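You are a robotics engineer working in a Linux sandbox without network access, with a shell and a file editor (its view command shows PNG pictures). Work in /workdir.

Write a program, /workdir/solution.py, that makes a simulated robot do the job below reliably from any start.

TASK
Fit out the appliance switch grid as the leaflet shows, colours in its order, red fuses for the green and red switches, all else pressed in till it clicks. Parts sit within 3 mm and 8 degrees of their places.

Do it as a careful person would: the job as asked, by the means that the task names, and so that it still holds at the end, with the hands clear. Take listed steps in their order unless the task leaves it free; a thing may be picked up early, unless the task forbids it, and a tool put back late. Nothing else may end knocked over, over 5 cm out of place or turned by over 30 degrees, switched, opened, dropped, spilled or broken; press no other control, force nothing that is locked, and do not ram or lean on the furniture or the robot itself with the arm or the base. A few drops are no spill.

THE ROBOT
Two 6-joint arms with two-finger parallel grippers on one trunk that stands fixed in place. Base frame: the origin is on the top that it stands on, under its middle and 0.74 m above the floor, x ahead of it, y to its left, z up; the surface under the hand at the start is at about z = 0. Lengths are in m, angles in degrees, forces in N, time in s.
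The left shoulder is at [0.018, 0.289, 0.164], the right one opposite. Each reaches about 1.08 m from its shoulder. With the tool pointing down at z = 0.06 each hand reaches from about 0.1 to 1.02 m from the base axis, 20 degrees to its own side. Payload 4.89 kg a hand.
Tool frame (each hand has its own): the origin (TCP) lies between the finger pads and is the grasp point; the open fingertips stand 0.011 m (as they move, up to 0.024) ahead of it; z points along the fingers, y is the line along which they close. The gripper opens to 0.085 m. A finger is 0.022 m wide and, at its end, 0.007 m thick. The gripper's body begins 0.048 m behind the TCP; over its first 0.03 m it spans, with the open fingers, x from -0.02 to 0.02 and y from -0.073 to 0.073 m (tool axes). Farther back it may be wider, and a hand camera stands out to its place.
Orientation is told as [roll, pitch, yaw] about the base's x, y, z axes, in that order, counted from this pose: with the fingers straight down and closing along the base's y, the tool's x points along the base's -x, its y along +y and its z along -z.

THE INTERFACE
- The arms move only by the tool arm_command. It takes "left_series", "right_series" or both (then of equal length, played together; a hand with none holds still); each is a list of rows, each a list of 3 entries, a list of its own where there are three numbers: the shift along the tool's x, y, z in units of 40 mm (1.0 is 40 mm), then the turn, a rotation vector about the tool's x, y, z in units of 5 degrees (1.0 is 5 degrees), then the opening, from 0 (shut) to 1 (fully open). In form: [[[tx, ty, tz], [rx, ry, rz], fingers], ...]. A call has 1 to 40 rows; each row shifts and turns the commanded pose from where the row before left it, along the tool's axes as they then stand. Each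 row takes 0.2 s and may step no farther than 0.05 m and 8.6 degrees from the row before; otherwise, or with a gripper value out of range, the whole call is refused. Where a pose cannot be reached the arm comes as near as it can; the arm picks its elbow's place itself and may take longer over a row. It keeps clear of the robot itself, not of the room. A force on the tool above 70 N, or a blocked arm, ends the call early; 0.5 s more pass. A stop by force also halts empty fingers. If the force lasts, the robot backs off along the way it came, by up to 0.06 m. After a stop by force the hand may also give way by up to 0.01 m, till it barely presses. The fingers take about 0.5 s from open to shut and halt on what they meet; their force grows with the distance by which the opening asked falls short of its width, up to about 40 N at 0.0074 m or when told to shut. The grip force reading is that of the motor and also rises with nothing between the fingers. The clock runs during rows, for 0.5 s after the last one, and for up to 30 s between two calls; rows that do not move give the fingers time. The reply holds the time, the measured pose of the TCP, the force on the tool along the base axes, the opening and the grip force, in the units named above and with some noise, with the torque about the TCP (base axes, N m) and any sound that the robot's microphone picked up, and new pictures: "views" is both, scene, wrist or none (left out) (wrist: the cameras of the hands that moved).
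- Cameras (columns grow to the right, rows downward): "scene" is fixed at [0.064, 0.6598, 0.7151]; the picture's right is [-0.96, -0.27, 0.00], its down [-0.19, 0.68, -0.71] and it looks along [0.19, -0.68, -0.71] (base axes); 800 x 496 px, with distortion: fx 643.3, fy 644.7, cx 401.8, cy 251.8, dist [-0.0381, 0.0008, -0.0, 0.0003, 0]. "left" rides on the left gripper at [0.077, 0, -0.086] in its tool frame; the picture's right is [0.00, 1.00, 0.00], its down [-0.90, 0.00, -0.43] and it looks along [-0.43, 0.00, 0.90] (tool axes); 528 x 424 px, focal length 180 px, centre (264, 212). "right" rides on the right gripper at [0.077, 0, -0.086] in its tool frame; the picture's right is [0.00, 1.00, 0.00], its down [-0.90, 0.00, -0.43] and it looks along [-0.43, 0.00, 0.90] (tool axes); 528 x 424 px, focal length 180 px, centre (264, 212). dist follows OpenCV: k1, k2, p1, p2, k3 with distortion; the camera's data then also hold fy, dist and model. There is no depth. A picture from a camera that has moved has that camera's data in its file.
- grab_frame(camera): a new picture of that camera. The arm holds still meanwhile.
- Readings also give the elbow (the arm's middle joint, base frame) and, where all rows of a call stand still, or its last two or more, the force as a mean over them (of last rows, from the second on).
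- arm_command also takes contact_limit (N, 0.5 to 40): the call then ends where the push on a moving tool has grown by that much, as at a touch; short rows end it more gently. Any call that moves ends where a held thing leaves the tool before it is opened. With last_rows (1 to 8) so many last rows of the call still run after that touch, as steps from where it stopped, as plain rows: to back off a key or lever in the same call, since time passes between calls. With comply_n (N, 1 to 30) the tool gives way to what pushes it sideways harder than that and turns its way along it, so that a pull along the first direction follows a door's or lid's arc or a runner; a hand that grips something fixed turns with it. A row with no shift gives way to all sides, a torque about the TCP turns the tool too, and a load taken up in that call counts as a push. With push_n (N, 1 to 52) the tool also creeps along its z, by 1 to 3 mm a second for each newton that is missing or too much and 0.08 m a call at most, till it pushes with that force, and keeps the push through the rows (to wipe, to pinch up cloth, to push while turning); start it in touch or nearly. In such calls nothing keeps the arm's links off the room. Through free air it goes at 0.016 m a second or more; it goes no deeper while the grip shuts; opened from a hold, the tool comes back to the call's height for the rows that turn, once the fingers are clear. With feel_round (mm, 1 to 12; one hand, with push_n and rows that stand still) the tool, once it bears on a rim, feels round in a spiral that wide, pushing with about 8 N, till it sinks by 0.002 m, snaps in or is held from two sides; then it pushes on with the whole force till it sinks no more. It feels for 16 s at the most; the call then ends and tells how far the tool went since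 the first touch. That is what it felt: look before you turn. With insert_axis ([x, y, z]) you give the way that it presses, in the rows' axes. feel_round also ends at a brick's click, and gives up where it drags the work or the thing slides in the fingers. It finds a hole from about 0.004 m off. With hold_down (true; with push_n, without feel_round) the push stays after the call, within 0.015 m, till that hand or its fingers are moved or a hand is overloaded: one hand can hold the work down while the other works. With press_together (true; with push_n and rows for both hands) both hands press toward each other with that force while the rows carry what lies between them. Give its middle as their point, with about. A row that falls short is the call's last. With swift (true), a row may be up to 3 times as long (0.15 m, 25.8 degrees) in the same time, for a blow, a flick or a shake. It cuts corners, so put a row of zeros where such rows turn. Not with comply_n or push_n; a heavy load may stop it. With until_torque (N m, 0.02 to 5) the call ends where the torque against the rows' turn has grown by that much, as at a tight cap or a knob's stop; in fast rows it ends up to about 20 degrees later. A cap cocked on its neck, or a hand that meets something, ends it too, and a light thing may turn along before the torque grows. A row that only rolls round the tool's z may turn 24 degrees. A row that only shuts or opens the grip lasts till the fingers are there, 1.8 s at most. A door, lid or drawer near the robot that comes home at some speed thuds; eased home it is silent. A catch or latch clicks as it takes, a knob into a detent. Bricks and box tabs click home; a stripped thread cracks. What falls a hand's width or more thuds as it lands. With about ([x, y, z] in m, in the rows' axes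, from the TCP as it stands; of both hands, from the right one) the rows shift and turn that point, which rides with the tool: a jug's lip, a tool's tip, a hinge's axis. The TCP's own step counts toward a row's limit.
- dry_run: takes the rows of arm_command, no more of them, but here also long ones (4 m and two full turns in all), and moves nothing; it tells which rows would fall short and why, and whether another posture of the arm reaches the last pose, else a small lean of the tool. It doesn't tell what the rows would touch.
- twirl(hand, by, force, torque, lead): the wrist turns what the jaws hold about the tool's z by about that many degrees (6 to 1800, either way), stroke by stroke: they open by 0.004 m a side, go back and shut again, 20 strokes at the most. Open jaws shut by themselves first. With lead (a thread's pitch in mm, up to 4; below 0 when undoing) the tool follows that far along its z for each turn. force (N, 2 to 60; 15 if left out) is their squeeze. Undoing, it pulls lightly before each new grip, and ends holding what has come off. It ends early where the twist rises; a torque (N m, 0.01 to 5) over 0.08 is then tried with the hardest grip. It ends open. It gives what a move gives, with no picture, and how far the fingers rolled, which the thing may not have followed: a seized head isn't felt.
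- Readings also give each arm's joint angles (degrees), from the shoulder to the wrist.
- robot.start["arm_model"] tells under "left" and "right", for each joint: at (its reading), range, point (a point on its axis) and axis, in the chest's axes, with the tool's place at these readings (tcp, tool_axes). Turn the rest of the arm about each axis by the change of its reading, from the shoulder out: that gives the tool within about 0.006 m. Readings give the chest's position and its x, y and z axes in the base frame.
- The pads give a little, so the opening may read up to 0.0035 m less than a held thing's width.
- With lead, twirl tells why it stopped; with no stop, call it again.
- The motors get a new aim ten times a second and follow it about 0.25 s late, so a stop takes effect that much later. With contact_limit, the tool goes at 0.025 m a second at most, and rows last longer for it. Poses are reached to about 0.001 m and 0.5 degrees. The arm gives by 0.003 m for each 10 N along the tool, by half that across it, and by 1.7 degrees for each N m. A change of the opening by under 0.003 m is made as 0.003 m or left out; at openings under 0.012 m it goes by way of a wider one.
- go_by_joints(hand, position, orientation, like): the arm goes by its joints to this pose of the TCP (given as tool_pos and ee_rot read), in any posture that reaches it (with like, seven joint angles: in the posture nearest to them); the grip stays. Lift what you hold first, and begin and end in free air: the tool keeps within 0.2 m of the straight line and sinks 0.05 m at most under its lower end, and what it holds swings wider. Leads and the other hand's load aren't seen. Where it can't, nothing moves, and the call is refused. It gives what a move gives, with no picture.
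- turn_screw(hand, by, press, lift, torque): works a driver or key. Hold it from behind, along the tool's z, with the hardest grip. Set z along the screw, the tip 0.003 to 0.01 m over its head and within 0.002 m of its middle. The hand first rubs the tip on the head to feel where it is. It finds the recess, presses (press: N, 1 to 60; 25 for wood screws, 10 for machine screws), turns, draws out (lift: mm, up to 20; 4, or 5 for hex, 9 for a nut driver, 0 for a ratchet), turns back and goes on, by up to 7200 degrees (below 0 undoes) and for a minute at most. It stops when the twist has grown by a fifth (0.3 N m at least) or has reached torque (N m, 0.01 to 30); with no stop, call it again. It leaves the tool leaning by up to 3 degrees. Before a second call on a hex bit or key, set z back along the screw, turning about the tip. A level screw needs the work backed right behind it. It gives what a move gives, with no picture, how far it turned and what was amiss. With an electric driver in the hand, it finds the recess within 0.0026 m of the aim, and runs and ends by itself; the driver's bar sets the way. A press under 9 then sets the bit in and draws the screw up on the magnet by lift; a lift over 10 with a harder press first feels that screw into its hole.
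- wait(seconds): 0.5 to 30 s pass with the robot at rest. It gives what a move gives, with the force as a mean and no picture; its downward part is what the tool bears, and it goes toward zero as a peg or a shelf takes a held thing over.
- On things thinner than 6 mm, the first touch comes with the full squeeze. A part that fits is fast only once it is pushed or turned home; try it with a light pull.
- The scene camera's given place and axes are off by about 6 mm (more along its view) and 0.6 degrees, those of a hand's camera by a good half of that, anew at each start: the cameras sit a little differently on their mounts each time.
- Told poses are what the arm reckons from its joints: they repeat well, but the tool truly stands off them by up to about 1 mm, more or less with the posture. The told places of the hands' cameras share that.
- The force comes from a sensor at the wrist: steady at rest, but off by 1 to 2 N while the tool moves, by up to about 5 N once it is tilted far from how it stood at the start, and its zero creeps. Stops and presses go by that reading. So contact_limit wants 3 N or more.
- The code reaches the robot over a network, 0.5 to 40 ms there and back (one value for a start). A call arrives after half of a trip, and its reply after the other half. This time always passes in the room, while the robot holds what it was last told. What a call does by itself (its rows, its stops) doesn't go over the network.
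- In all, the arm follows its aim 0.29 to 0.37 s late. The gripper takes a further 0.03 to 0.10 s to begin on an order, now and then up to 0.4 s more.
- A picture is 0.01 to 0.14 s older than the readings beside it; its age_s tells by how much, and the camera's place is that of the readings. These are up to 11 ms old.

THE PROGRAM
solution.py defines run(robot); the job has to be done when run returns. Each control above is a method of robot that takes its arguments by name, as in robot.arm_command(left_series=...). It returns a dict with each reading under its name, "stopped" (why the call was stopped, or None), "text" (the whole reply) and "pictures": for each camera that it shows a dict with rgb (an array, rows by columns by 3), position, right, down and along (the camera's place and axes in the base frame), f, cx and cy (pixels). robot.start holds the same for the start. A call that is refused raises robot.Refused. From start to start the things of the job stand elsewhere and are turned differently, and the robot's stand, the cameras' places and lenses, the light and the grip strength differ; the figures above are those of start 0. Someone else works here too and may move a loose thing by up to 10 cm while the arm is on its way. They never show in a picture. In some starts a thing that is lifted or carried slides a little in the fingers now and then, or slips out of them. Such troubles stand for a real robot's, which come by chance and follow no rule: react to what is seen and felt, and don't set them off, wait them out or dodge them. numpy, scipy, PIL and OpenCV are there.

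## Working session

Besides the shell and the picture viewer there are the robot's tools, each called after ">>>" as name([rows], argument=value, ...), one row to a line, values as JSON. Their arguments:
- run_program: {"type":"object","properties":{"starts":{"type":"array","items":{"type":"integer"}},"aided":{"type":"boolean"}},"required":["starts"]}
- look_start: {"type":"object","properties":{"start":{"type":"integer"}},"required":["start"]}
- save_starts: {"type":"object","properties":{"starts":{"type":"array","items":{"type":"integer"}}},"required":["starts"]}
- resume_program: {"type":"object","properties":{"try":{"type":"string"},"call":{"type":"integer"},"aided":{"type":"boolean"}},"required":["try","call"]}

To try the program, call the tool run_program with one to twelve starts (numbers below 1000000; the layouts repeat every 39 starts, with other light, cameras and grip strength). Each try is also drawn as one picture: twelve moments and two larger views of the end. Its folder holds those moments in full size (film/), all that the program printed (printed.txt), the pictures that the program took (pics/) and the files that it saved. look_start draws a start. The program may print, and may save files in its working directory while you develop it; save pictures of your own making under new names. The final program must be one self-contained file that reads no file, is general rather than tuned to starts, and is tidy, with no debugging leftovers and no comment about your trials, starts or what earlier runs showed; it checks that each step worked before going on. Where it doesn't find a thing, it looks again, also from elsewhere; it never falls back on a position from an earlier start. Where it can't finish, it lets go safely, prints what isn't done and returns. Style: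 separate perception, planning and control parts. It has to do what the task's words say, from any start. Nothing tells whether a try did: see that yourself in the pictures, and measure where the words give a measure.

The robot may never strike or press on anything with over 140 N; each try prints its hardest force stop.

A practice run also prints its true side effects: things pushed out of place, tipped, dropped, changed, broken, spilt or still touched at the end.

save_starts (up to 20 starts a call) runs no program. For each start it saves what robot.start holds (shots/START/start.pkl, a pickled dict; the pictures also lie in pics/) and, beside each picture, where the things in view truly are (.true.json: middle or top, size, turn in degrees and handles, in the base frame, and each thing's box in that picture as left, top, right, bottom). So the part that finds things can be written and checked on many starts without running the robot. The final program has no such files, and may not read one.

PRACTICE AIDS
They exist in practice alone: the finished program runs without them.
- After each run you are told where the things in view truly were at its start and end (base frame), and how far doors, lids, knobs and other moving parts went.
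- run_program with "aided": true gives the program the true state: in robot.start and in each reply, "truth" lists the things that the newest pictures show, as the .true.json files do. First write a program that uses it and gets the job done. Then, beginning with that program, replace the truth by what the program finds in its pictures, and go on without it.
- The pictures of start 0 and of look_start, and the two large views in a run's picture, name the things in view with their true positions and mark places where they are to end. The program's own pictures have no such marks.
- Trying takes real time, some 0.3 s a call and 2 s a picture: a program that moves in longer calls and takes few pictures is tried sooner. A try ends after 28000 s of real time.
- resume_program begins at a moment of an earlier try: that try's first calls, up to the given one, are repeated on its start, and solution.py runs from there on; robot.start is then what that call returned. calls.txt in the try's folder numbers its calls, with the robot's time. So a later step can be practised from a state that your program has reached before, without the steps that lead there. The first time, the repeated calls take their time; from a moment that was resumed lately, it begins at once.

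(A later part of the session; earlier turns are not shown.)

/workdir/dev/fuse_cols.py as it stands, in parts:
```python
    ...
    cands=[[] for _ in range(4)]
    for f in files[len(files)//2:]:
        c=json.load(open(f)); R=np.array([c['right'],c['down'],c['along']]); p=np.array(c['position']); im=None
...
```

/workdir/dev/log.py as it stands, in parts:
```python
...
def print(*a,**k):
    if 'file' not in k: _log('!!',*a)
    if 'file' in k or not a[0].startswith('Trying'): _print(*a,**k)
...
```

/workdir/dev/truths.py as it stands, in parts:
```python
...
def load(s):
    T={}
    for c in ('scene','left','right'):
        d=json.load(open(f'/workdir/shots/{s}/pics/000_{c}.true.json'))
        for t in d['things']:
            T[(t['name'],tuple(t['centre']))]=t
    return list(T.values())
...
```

View /workdir/view/fuses2.png

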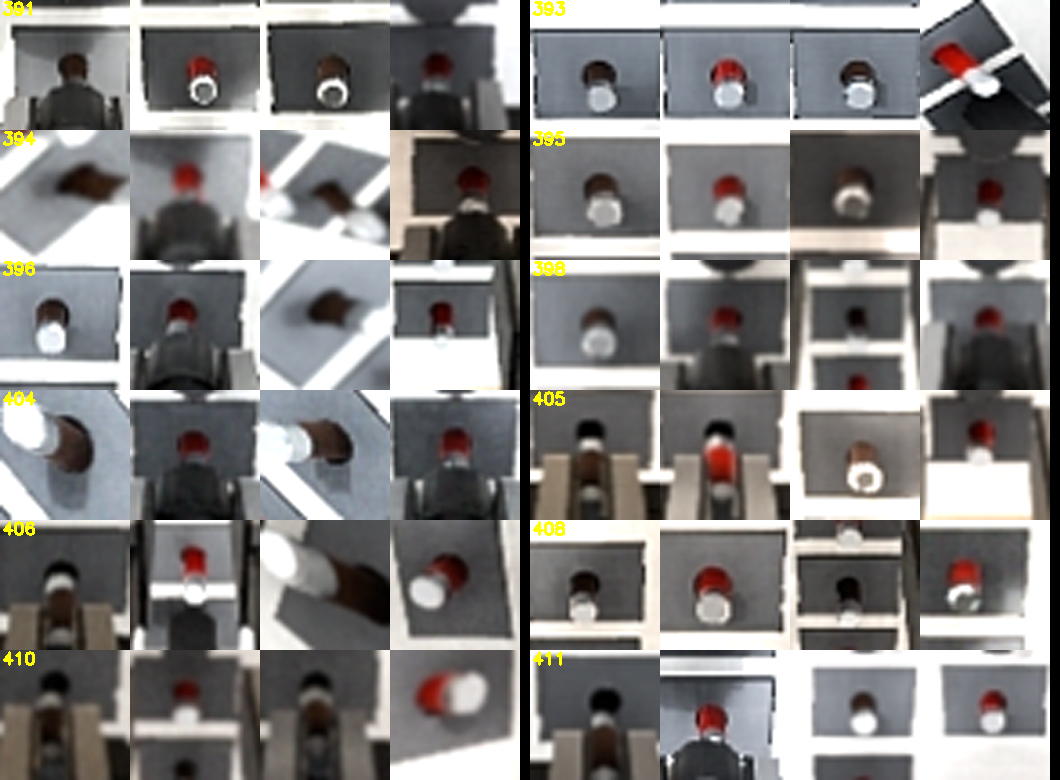

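>>> run_program(starts=[413,416,419,421,423,424,425,427])

```text
start 413: the program ran to its end; ended at 1156 s after 589 calls; force stops 0; side effects: none; picture: runs/040_start413/film.png
truly, at the start (base frame, m): brown fuse middle [0.24, -0.157, 0.025], turned -90.0 degrees; red fuse middle [0.24, -0.115, 0.025], turned -90.0 degrees; brown fuse middle [0.24, -0.199, 0.025], turned -90.0 degrees; red fuse middle [0.24, -0.241, 0.025], turned -90.0 degrees; blue fridge switch middle [0.24, 0.162, 0.025], turned 143.0 degrees; fuse holder middle [0.341, 0.178, 0.024], turned 5.0 degrees; fuse cap middle [0.393, -0.016, 0.021], turned 87.0 degrees; green hood switch middle [0.146, 0.039, 0.013], turned -137.0 degrees; fuse holder middle [0.174, 0.169, 0.012], turned -39.0 degrees; fuse cap middle [0.188, -0.015, 0.009], turned -83.0 degrees; yellow washer switch middle [0.183, 0.289, 0.019], turned 179.0 degrees; fuse holder middle [0.152, 0.124, 0.012], turned 89.0 degrees; fuse cap middle [0.201, -0.237, 0.021], turned 25.0 degrees; red hob switch middle [0.166, -0.086, 0.013], turned 21.0 degrees; fuse holder middle [0.325, 0.273, 0.031], turned -90.0 degrees; fuse cap middle [0.352, -0.185, 0.021], turned -124.0 degrees
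truly, at the end (base frame, m): blue fridge switch middle [0.243, 0.051, 0.046], turned -90.0 degrees; fuse holder middle [0.339, 0.023, 0.043], turned 90.0 degrees; fuse cap middle [0.339, -0.005, 0.071], turned 6.0 degrees; green hood switch middle [0.243, 0.023, 0.046], turned 90.0 degrees; fuse holder middle [0.339, -0.033, 0.043], turned -90.0 degrees; fuse cap middle [0.339, -0.033, 0.071], turned -164.0 degrees; yellow washer switch middle [0.243, -0.005, 0.046], turned -90.0 degrees; fuse holder middle [0.339, -0.005, 0.043], turned -90.0 degrees; fuse cap middle [0.339, 0.023, 0.071], turned -37.0 degrees; red hob switch middle [0.243, -0.033, 0.046], turned -90.0 degrees; fuse holder middle [0.339, 0.051, 0.043], turned -90.0 degrees; fuse cap middle [0.339, 0.051, 0.071], turned -55.0 degrees; cover plate middle [0.243, 0.009, 0.056], turned -90.0 degrees; cover plate middle [0.339, 0.009, 0.056], turned -90.0 degrees; name strip middle [0.291, 0.009, 0.056], turned -90.0 degrees
Trying again: the fingers did not get the fuse cap
All is fitted.

start 416: the program ran to its end; ended at 1113 s after 599 calls; force stops 0; side effects: none; picture: runs/040_start416/film.png
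truly, at the start (base frame, m): blue fridge switch middle [0.174, 0.194, 0.013], turned 13.0 degrees; fuse holder middle [0.155, 0.124, 0.012], turned -105.0 degrees; fuse cap middle [0.385, -0.091, 0.021], turned -120.0 degrees; green hood switch middle [0.165, 0.028, 0.013], turned 70.0 degrees; fuse holder middle [0.345, 0.139, 0.024], turned -106.0 degrees; fuse cap middle [0.228, 0.104, 0.021], turned 175.0 degrees; yellow washer switch middle [0.245, 0.273, 0.034], turned -90.0 degrees; fuse holder middle [0.478, 0.222, 0.018], turned 0.0 degrees; fuse cap middle [0.315, -0.207, 0.021], turned -90.0 degrees; red hob switch middle [0.28, 0.174, 0.025], turned 34.0 degrees; fuse holder middle [0.325, 0.273, 0.031], turned -90.0 degrees; fuse cap middle [0.166, -0.181, 0.009], turned -179.0 degrees; cover plate middle [0.41, 0.21, 0.024], turned -90.0 degrees; cover plate middle [0.41, -0.19, 0.024], turned -90.0 degrees; name strip middle [0.484, 0.0, 0.007], turned -96.0 degrees; switch grid leaflet middle [0.658, 0.007, 0.133], turned -91.0 degrees
truly, at the end (base frame, m): blue fridge switch middle [0.243, 0.052, 0.046], turned -90.0 degrees; fuse holder middle [0.338, -0.032, 0.043], turned -91.0 degrees; fuse cap middle [0.339, 0.052, 0.071], turned -160.0 degrees; green hood switch middle [0.243, 0.024, 0.046], turned -91.0 degrees; fuse holder middle [0.339, -0.004, 0.043], turned -90.0 degrees; fuse cap middle [0.338, -0.032, 0.071], turned -179.0 degrees; yellow washer switch middle [0.243, -0.004, 0.046], turned -91.0 degrees; fuse holder middle [0.339, 0.024, 0.043], turned 89.0 degrees; fuse cap middle [0.339, 0.024, 0.071], turned -16.0 degrees; red hob switch middle [0.242, -0.032, 0.046], turned -90.0 degrees; fuse holder middle [0.339, 0.052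, 0.043], turned -90.0 degrees; fuse cap middle [0.339, -0.004, 0.071], turned 6.0 degrees; cover plate middle [0.339, 0.01, 0.056], turned -91.0 degrees; cover plate middle [0.243, 0.01, 0.056], turned -90.0 degrees; name strip middle [0.291, 0.01, 0.056], turned -90.0 degrees
Trying again: the fingers did not get the green switch
All is fitted.

start 419: the program ran to its end; ended at 1391 s after 727 calls; force stops 0; side effects: none; picture: runs/040_start419/film.png
truly, at the start (base frame, m): brown fuse middle [0.24, -0.157, 0.025], turned -90.0 degrees; red fuse middle [0.24, -0.115, 0.025], turned -90.0 degrees; brown fuse middle [0.24, -0.199, 0.025], turned -90.0 degrees; red fuse middle [0.24, -0.241, 0.025], turned -90.0 degrees; blue fridge switch middle [0.472, 0.086, 0.02], turned 0.0 degrees; fuse holder middle [0.329, -0.139, 0.024], turned -15.0 degrees; fuse cap middle [0.485, 0.005, 0.008], turned -78.0 degrees; green hood switch middle [0.163, -0.15, 0.013], turned -29.0 degrees; fuse holder middle [0.481, 0.184, 0.017], turned 15.0 degrees; fuse cap middle [0.155, -0.08, 0.008], turned -138.0 degrees; yellow washer switch middle [0.261, 0.281, 0.025], turned 8.0 degrees; fuse holder middle [0.325, 0.227, 0.031], turned -90.0 degrees; fuse cap middle [0.354, -0.225, 0.021], turned -63.0 degrees; red hob switch middle [0.405, 0.007, 0.025], turned 15.0 degrees; fuse holder middle [0.325, 0.273, 0.031], turned -90.0 degrees; fuse cap middle [0.21, -0.217, 0.021], turned 44.0 degrees
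truly, at the end (base frame, m): blue fridge switch middle [0.242, 0.052, 0.046], turned 90.0 degrees; fuse holder middle [0.338, -0.004, 0.043], turned -90.0 degrees; fuse cap middle [0.338, -0.032, 0.071], turned -132.0 degrees; green hood switch middle [0.242, 0.024, 0.046], turned 90.0 degrees; fuse holder middle [0.338, -0.032, 0.043], turned 90.0 degrees; fuse cap middle [0.338, -0.004, 0.071], turned -131.0 degrees; yellow washer switch middle [0.242, -0.004, 0.046], turned 90.0 degrees; fuse holder middle [0.338, 0.052, 0.043], turned -90.0 degrees; fuse cap middle [0.338, 0.052, 0.071], turned 12.0 degrees; red hob switch middle [0.242, -0.032, 0.046], turned -90.0 degrees; fuse holder middle [0.338, 0.024, 0.043], turned -90.0 degrees; fuse cap middle [0.338, 0.024, 0.071], turned -39.0 degrees; cover plate middle [0.338, 0.01, 0.056], turned -90.0 degrees; cover plate middle [0.242, 0.01, 0.056], turned -90.0 degrees; name strip middle [0.29, 0.01, 0.056], turned -90.0 degrees
Trying again: the fuse cap is out of the grip
Trying again: stopped in row 13 (left hand): the held thing left the tool; the commanded pose is now the measured one
All is fitted.

start 421: the program ran to its end; ended at 1319 s after 645 calls; force stops 0; side effects: none; picture: runs/040_start421/film.png
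truly, at the start (base frame, m): blue fridge switch middle [0.315, 0.177, 0.025], turned 86.0 degrees; fuse holder middle [0.455, 0.074, 0.024], turned 61.0 degrees; fuse cap middle [0.167, -0.152, 0.009], turned -118.0 degrees; green hood switch middle [0.156, 0.019, 0.013], turned 74.0 degrees; fuse holder middle [0.335, 0.223, 0.024], turned -70.0 degrees; fuse cap middle [0.405, 0.088, 0.021], turned -100.0 degrees; yellow washer switch middle [0.245, 0.273, 0.034], turned -90.0 degrees; fuse holder middle [0.167, 0.236, 0.012], turned 120.0 degrees; fuse cap middle [0.19, -0.217, 0.008], turned 85.0 degrees; red hob switch middle [0.178, 0.136, 0.013], turned 0.0 degrees; fuse holder middle [0.343, 0.313, 0.018], turned 90.0 degrees; fuse cap middle [0.28, -0.213, 0.021], turned 89.0 degrees; cover plate middle [0.41, 0.21, 0.024], turned -90.0 degrees; cover plate middle [0.41, -0.19, 0.024], turned -90.0 degrees; name strip middle [0.443, -0.048, 0.019], turned -171.0 degrees; switch grid leaflet middle [0.645, 0.026, 0.133], turned -85.0 degrees
truly, at the end (base frame, m): blue fridge switch middle [0.243, 0.052, 0.046], turned -90.0 degrees; fuse holder middle [0.339, 0.052, 0.043], turned -90.0 degrees; fuse cap middle [0.339, -0.004, 0.071], turned -143.0 degrees; green hood switch middle [0.243, 0.024, 0.046], turned -90.0 degrees; fuse holder middle [0.339, 0.024, 0.043], turned 90.0 degrees; fuse cap middle [0.339, 0.052, 0.071], turned -157.0 degrees; yellow washer switch middle [0.243, -0.004, 0.046], turned -90.0 degrees; fuse holder middle [0.339, -0.004, 0.043], turned -90.0 degrees; fuse cap middle [0.339, -0.032, 0.071], turned -48.0 degrees; red hob switch middle [0.243, -0.032, 0.046], turned -90.0 degrees; fuse holder middle [0.339, -0.032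, 0.043], turned 90.0 degrees; fuse cap middle [0.339, 0.024, 0.071], turned 19.0 degrees; cover plate middle [0.339, 0.01, 0.056], turned -90.0 degrees; cover plate middle [0.243, 0.01, 0.056], turned -90.0 degrees; name strip middle [0.291, 0.01, 0.056], turned -90.0 degrees
Trying again: the other hand cannot take the fuse cap
Trying again: the other hand cannot take the fuse cap
All is fitted.

start 423: the program ran to its end; ended at 1154 s after 611 calls; force stops 0; side effects: none; picture: runs/040_start423/film.png
truly, at the start (base frame, m): brown fuse middle [0.24, -0.157, 0.025], turned -90.0 degrees; red fuse middle [0.24, -0.115, 0.025], turned -90.0 degrees; brown fuse middle [0.24, -0.199, 0.025], turned -90.0 degrees; red fuse middle [0.24, -0.241, 0.025], turned -90.0 degrees; blue fridge switch middle [0.332, 0.233, 0.025], turned -139.0 degrees; fuse holder middle [0.18, 0.151, 0.018], turned -163.0 degrees; fuse cap middle [0.18, 0.059, 0.009], turned 174.0 degrees; green hood switch middle [0.486, 0.069, 0.013], turned -165.0 degrees; fuse holder middle [0.481, 0.245, 0.016], turned 6.0 degrees; fuse cap middle [0.285, -0.146, 0.021], turned 110.0 degrees; yellow washer switch middle [0.253, 0.312, 0.02], turned 84.0 degrees; fuse holder middle [0.171, 0.238, 0.012], turned -28.0 degrees; fuse cap middle [0.276, -0.204, 0.021], turned -70.0 degrees; red hob switch middle [0.255, 0.169, 0.025], turned -51.0 degrees; fuse holder middle [0.184, 0.308, 0.017], turned 161.0 degrees; fuse cap middle [0.315, -0.253, 0.021], turned -90.0 degrees
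truly, at the end (base frame, m): blue fridge switch middle [0.243, 0.052, 0.046], turned -90.0 degrees; fuse holder middle [0.339, 0.024, 0.043], turned -90.0 degrees; fuse cap middle [0.339, -0.032, 0.071], turned -99.0 degrees; green hood switch middle [0.243, 0.024, 0.046], turned 90.0 degrees; fuse holder middle [0.339, 0.052, 0.043], turned 90.0 degrees; fuse cap middle [0.339, 0.052, 0.071], turned 80.0 degrees; yellow washer switch middle [0.243, -0.004, 0.046], turned 90.0 degrees; fuse holder middle [0.339, -0.032, 0.043], turned -90.0 degrees; fuse cap middle [0.339, 0.024, 0.071], turned -156.0 degrees; red hob switch middle [0.243, -0.032, 0.046], turned 90.0 degrees; fuse holder middle [0.339, -0.004, 0.043], turned -91.0 degrees; fuse cap middle [0.339, -0.004, 0.071], turned 0.0 degrees; cover plate middle [0.339, 0.01, 0.056], turned -90.0 degrees; cover plate middle [0.243, 0.01, 0.056], turned -90.0 degrees; name strip middle [0.291, 0.01, 0.056], turned -90.0 degrees
Trying again: the arm fell short
Trying again: stopped in row 5 (right hand): the held thing left the tool; the commanded pose is now the measured one
All is fitted.

start 424: the program ran to its end; ended at 1129 s after 597 calls; force stops 0; side effects: none; picture: runs/040_start424/film.png
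truly, at the start (base frame, m): blue fridge switch middle [0.298, 0.168, 0.025], turned -87.0 degrees; fuse holder middle [0.136, -0.097, 0.02], turned -160.0 degrees; fuse cap middle [0.121, 0.043, 0.009], turned -15.0 degrees; green hood switch middle [0.096, 0.182, 0.013], turned 180.0 degrees; fuse holder middle [0.277, 0.264, 0.024], turned -24.0 degrees; fuse cap middle [0.128, 0.122, 0.009], turned 1.0 degrees; fuse holder middle [0.352, 0.003, 0.024], turned -167.0 degrees; fuse cap middle [0.114, -0.167, 0.009], turned -4.0 degrees; red hob switch middle [0.218, 0.19, 0.025], turned -111.0 degrees; fuse holder middle [0.275, 0.323, 0.031], turned -90.0 degrees; fuse cap middle [0.251, -0.141, 0.021], turned -147.0 degrees; cover plate middle [0.36, 0.26, 0.024], turned -90.0 degrees; cover plate middle [0.36, -0.14, 0.024], turned -90.0 degrees; name strip middle [0.128, 0.283, 0.007], turned 85.0 degrees; blue work t-shirt middle [0.328, 0.529, 0.054], its own corners (two of the hem, then the upper outer ends) [[0.417, 0.5, 0.002], [0.368, 0.518, 0.001], [0.431, 0.59, 0.016], [0.401, 0.572, 0.005]], the middle of its top edge [0.298, 0.534, 0.098], 10% lying open; folded blue t-shirt middle [0.341, -0.397, 0.029], turned -89.0 degrees
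truly, at the end (base frame, m): blue fridge switch middle [0.193, 0.103, 0.046], turned -90.0 degrees; fuse holder middle [0.289, 0.019, 0.043], turned -90.0 degrees; fuse cap middle [0.289, 0.047, 0.071], turned -92.0 degrees; green hood switch middle [0.193, 0.075, 0.046], turned -90.0 degrees; fuse holder middle [0.289, 0.075, 0.043], turned 90.0 degrees; fuse cap middle [0.289, 0.075, 0.071], turned 70.0 degrees; yellow washer switch middle [0.193, 0.047, 0.046], turned -90.0 degrees; fuse holder middle [0.289, 0.047, 0.043], turned -90.0 degrees; fuse cap middle [0.289, 0.019, 0.071], turned -106.0 degrees; red hob switch middle [0.193, 0.019, 0.046], turned -90.0 degrees; fuse holder middle [0.289, 0.103, 0.043], turned -90.0 degrees; fuse cap middle [0.289, 0.103, 0.071], turned -178.0 degrees; cover plate middle [0.289, 0.061, 0.056], turned -90.0 degrees; cover plate middle [0.193, 0.061, 0.056], turned -90.0 degrees; name strip middle [0.241, 0.061, 0.056], turned -90.0 degrees
Trying again: the other hand cannot take the fuse cap
All is fitted.

start 425: the program ran to its end; ended at 1252 s after 656 calls; force stops 0; side effects: none; picture: runs/040_start425/film.png
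truly, at the start (base frame, m): brown fuse middle [0.24, -0.207, 0.025], turned -90.0 degrees; red fuse middle [0.24, -0.165, 0.025], turned -90.0 degrees; brown fuse middle [0.24, -0.249, 0.025], turned -90.0 degrees; red fuse middle [0.24, -0.291, 0.025], turned -90.0 degrees; blue fridge switch middle [0.168, 0.135, 0.013], turned 127.0 degrees; fuse holder middle [0.483, 0.153, 0.017], turned 25.0 degrees; fuse cap middle [0.177, -0.155, 0.009], turned 37.0 degrees; green hood switch middle [0.317, -0.178, 0.025], turned 172.0 degrees; fuse holder middle [0.474, 0.094, 0.019], turned 8.0 degrees; fuse cap middle [0.453, -0.054, 0.021], turned -48.0 degrees; yellow washer switch middle [0.245, 0.223, 0.034], turned -90.0 degrees; fuse holder middle [0.302, 0.099, 0.024], turned -167.0 degrees; fuse cap middle [0.189, -0.257, 0.008], turned -94.0 degrees; red hob switch middle [0.454, -0.004, 0.025], turned -50.0 degrees; fuse holder middle [0.339, 0.24, 0.024], turned 61.0 degrees; fuse cap middle [0.271, -0.277, 0.021], turned -142.0 degrees
truly, at the end (base frame, m): blue fridge switch middle [0.243, 0.001, 0.046], turned -90.0 degrees; fuse holder middle [0.339, -0.027, 0.043], turned 90.0 degrees; fuse cap middle [0.339, -0.027, 0.071], turned -30.0 degrees; green hood switch middle [0.243, -0.027, 0.046], turned 90.0 degrees; fuse holder middle [0.339, -0.083, 0.043], turned 90.0 degrees; fuse cap middle [0.339, 0.001, 0.071], turned 15.0 degrees; yellow washer switch middle [0.243, -0.055, 0.046], turned -90.0 degrees; fuse holder middle [0.339, 0.001, 0.043], turned -90.0 degrees; fuse cap middle [0.339, -0.083, 0.071], turned -180.0 degrees; red hob switch middle [0.243, -0.083, 0.046], turned 90.0 degrees; fuse holder middle [0.339, -0.055, 0.043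], turned 90.0 degrees; fuse cap middle [0.339, -0.055, 0.071], turned 130.0 degrees; cover plate middle [0.243, -0.041, 0.056], turned -90.0 degrees; cover plate middle [0.339, -0.041, 0.056], turned -90.0 degrees; name strip middle [0.291, -0.041, 0.056], turned -90.0 degrees
Trying again: the other hand cannot take the fuse cap
Trying again: the other hand cannot take the fuse cap
All is fitted.

start 427: the program ran to its end; ended at 2202 s after 1154 calls; force stops 0; side effects: none; picture: runs/040_start427/film.png
truly, at the start (base frame, m): brown fuse middle [0.24, -0.207, 0.025], turned -90.0 degrees; red fuse middle [0.24, -0.165, 0.025], turned -90.0 degrees; brown fuse middle [0.24, -0.249, 0.025], turned -90.0 degrees; red fuse middle [0.24, -0.291, 0.025], turned -90.0 degrees; blue fridge switch middle [0.245, 0.177, 0.034], turned -90.0 degrees; fuse holder middle [0.165, 0.125, 0.012], turned -2.0 degrees; fuse cap middle [0.496, -0.181, 0.009], turned 60.0 degrees; green hood switch middle [0.253, 0.12, 0.025], turned -1.0 degrees; fuse holder middle [0.311, 0.117, 0.024], turned 1.0 degrees; fuse cap middle [0.179, -0.048, 0.009], turned -75.0 degrees; yellow washer switch middle [0.245, 0.223, 0.034], turned -90.0 degrees; fuse holder middle [0.164, 0.028, 0.012], turned 153.0 degrees; fuse cap middle [0.349, -0.259, 0.021], turned -40.0 degrees; red hob switch middle [0.147, -0.202, 0.013], turned -179.0 degrees; fuse holder middle [0.325, 0.223, 0.031], turned -90.0 degrees; fuse cap middle [0.273, -0.259, 0.021], turned 73.0 degrees
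truly, at the end (base frame, m): blue fridge switch middle [0.243, 0.002, 0.046], turned -90.0 degrees; fuse holder middle [0.34, -0.054, 0.043], turned -90.0 degrees; fuse cap middle [0.34, -0.082, 0.071], turned -45.0 degrees; green hood switch middle [0.244, -0.026, 0.046], turned 90.0 degrees; fuse holder middle [0.34, -0.026, 0.043], turned 90.0 degrees; fuse cap middle [0.34, -0.026, 0.071], turned -157.0 degrees; yellow washer switch middle [0.244, -0.054, 0.046], turned -90.0 degrees; fuse holder middle [0.34, -0.082, 0.043], turned 90.0 degrees; fuse cap middle [0.339, 0.002, 0.071], turned 44.0 degrees; red hob switch middle [0.244, -0.082, 0.046], turned 90.0 degrees; fuse holder middle [0.339, 0.002, 0.043], turned -90.0 degrees; fuse cap middle [0.34, -0.054, 0.071], turned 157.0 degrees; cover plate middle [0.244, -0.04, 0.056], turned -90.0 degrees; cover plate middle [0.34, -0.04, 0.056], turned -90.0 degrees; name strip middle [0.292, -0.04, 0.056], turned -90.0 degrees
Trying again: the other hand cannot take the fuse cap
Trying again: the fuse cap does not find its way in
Trying again: the fuse cap does not find its way in
Trying again: the fuse cap does not find its way in
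Trying again: the other hand cannot take the fuse cap
Trying again: the fuse cap does not find its way in
Trying again: the fuse cap does not find its way in
Trying again: the fingers did not get the fuse cap
Trying again: the fuse cap does not find its way in
Trying again: the fuse cap does not find its way in
Trying again: the fuse cap does not find its way in
Trying again: the fuse cap does not find its way in
Trying again: the fuse cap does not find its way in
All is fitted.
```

```bash
cd /workdir; python dev/fuse_cols.py view/fuses3.png 413:.291:.009 416:.291:.010 419:.290:.010 421:.291:.010 423:.291:.010 424:.241:.061 425:.291:-.041 427:.292:-.040; ls runs/040_start427/pics | grep png | sort -n | tr '\n' ' ' | sed 's/\.png//g; s/_left/L/g; s/_right/R/g' | cut -c600-
```

```text
413 ['0.34x4', '1.11x10', '0.38x3', '1.39x15']
416 ['0.28x4', '1.31x10', '0.30x7', '1.46x8']
419 ['0.31x2', '1.30x9', '0.34x9', '1.40x24']
421 ['0.41x6', '1.52x7', '0.41x8', '1.53x21']
423 ['0.32x2', '1.24x11', '0.39x8', '1.59x14']
424 ['0.27x3', '1.39x5', '0.28x4', '1.48x17']
425 ['0.35x6', '1.23x12', '0.34x10', '1.35x17']
427 [None, None, None, '1.25x72']
 441L 442L 448L 451L 456L 458L 459L 465L 470R 474R 476R 478R 485R 490L 494L 496L 497L 505L 510R 514R 516R 517R 523R 527R 531R 533R 542R 544R 548L 551L 553L 555L 557L 559L 561L 563L 565L 569R 571R 573R 576R 581R 583R 592R 594R 598L 600L 602L 604L 606L 608L 610L 613L 615L 619R 621R 623R 626R 630R 632R 641R 644R 648L 650L 652L 654L 656L 658L 660L 662L 664L 668R 670R 672R 675R 680R 682R 691R 693R 697L 699L 701L 703L 705L 707L 709L 712L 716R 718R 720R 722R 725R 729R 731R 740R 742R 747L 749L 751L 753L 755L 757L 759L 761L 763L 767R 769R 771R 774R 778R 780R 790R 792R 796L 798L 800L 802L 804L 806L 808L 810L 812L 816R 818R 820R 823R 828R 830R 839R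 841R 845L 847L 849L 851L 853L 855L 857L 859L 861L 865R 867R 870R 873R 880R 882R 886L 888L 890L 892L 894L 896L 898L 900L 902L 906R 908R 910R 913R 918R 920R 929R 931R 935L 937L 939L 941L 943L 945L 947L 949L 951L 955R 957R 959R 962R 967R 969R 978R 980R 984L 986L 988L 990L 992L 994L 996L 998L 1000L 1004R 1006R 1008R 1011R 1016R 1018R 1027R 1029R 1033L 1035L 1037L 1039L 1041L 1043L 1045L 1047L 1049L 1053R 1055R 1057R 1060R 1064R 1066R 1076R 1078R 1082L 1084L 1086L 1088L 1090L 1092L 1094L 1096L 1098L 1102R 1104R 1106R 1109R 1113R 1115R 1125R 1127R 1131L 1133L 1135L 1137L 1139L 1141L 1143L 1145L 1147L 1151R 1153R 1155R 1158R 1162R 1164R 1167L 1176L 1177L 1185L 1190R 1194R 1196R 1199L 1208L 1209L 1216L 
```

View /workdir/view/fuses3.png

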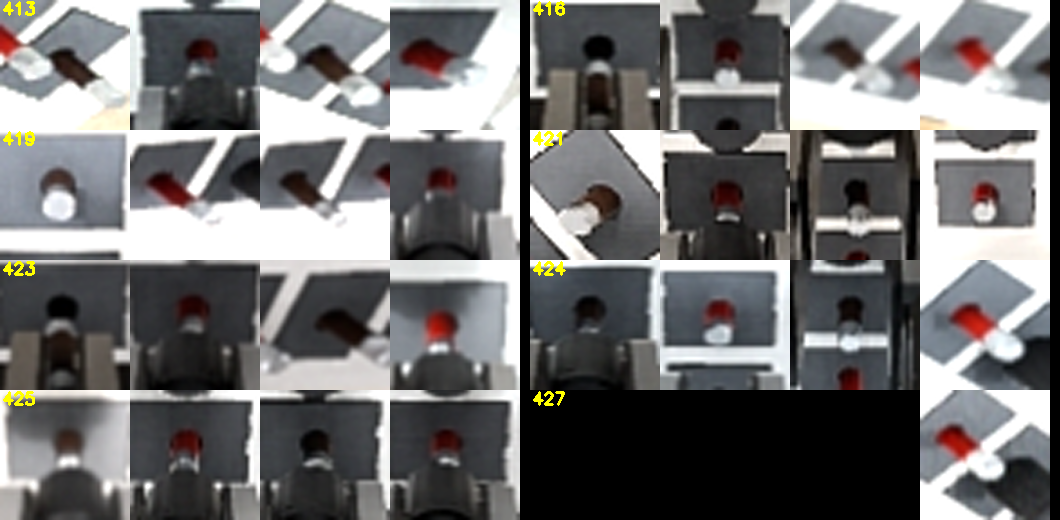

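View /workdir/runs/040_start427/film.png

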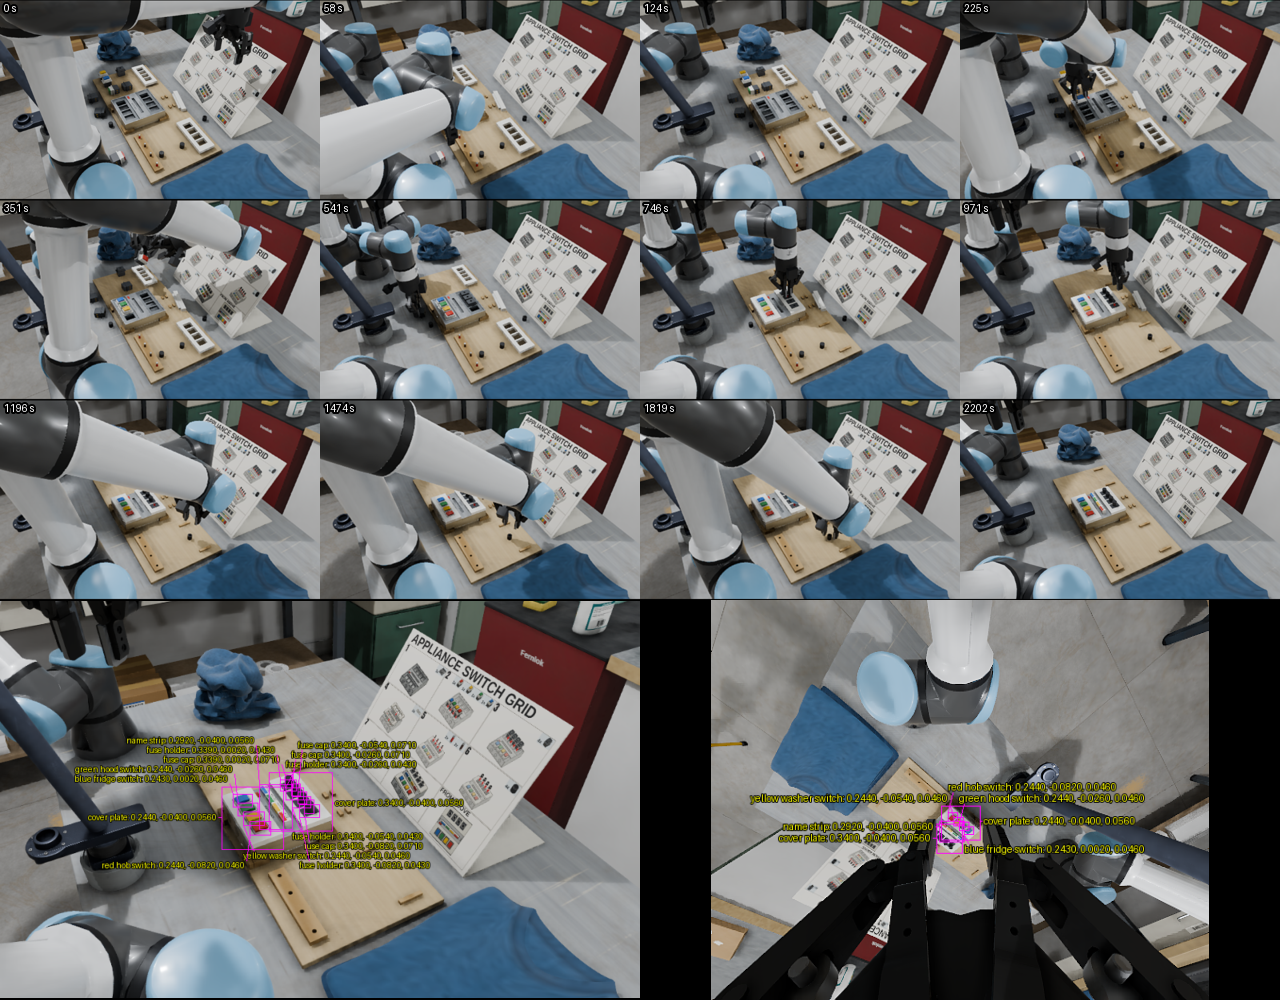

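```bash
cd /workdir; sed -i 's#files\[len(files)//2:\]#files[len(files)//4:]#' dev/fuse_cols.py; python dev/fuse_cols.py view/fuses4.png 427:.292:-.040; python - <<'P'
import cv2,numpy as np,json
names='523R 527R 531R 533R 542R 544R 576R 581R 583R 592R 594R 626R 630R 632R 641R 644R 1109R 1113R 1115R 1125R 1158R 1162R 1164R 1167L'.split()
ims=[]
for n in names:
    f=f"runs/040_start427/pics/{n[:-1]}_{'left' if n[-1]=='L' else 'right'}"
    c=json.load(open(f+'.json'))
    im=cv2.imread(f+'.png')[150:310,184:344]; im=cv2.resize(cv2.convertScaleAbs(im,alpha=1.4),None,fx=1.65,fy=1.65,interpolation=cv2.INTER_CUBIC); cv2.putText(im,n,(4,20),0,0.7,(0,255,255),2); ims.append(im); print(n,c['position'],np.round(c['along'],2))
cv2.imwrite('view/s427.png',np.vstack([np.hstack(ims[i:i+6]) for i in range(0,24,6)]))
P
```

```text
427 ['0.29x3', '1.18x6', '0.31x5', '1.25x99']
523R [0.3411, -0.1296, 0.2196] [-0.    0.43 -0.9 ]
527R [0.4214, -0.1953, 0.192] [ 0.42  0.08 -0.9 ]
531R [0.4218, -0.1953, 0.1925] [ 0.42  0.08 -0.9 ]
533R [0.3228, 0.0403, 0.2212] [ 0.37  0.92 -0.16]
542R [0.2121, -0.1178, 0.2042] [-0.3  0.3 -0.9]
544R [0.2138, 0.0175, 0.2051] [ 0.3  0.3 -0.9]
576R [0.3249, -0.2766, 0.2029] [ 0.38  0.21 -0.9 ]
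581R [0.3256, -0.2754, 0.2037] [ 0.38  0.21 -0.9 ]
583R [0.3406, -0.1577, 0.248] [-0.    0.43 -0.9 ]
592R [0.2129, -0.1193, 0.206] [-0.3   0.31 -0.9 ]
594R [0.2114, 0.0161, 0.2049] [ 0.3   0.31 -0.9 ]
626R [0.3235, -0.2771, 0.2037] [ 0.38  0.21 -0.9 ]
630R [0.3235, -0.2764, 0.2043] [ 0.38  0.21 -0.9 ]
632R [0.3402, -0.1587, 0.2482] [-0.    0.43 -0.9 ]
641R [0.2112, -0.1191, 0.2049] [-0.3   0.31 -0.9 ]
644R [0.2118, 0.0158, 0.2047] [ 0.31  0.31 -0.9 ]
1109R [0.3243, -0.2772, 0.203] [ 0.38  0.21 -0.9 ]
1113R [0.3245, -0.2771, 0.2039] [ 0.38  0.21 -0.9 ]
1115R [0.3412, -0.1583, 0.2477] [-0.    0.43 -0.9 ]
1125R [0.2116, -0.1196, 0.2042] [-0.3  0.3 -0.9]
1158R [0.3268, -0.2814, 0.2035] [ 0.36  0.24 -0.9 ]
1162R [0.3271, -0.2799, 0.204] [ 0.36  0.23 -0.9 ]
1164R [0.4402, -0.3451, 0.2498] [-0.32  0.93 -0.16]
1167L [0.2642, -0.114, 0.2079] [ 0.8  -0.6   0.01]
```

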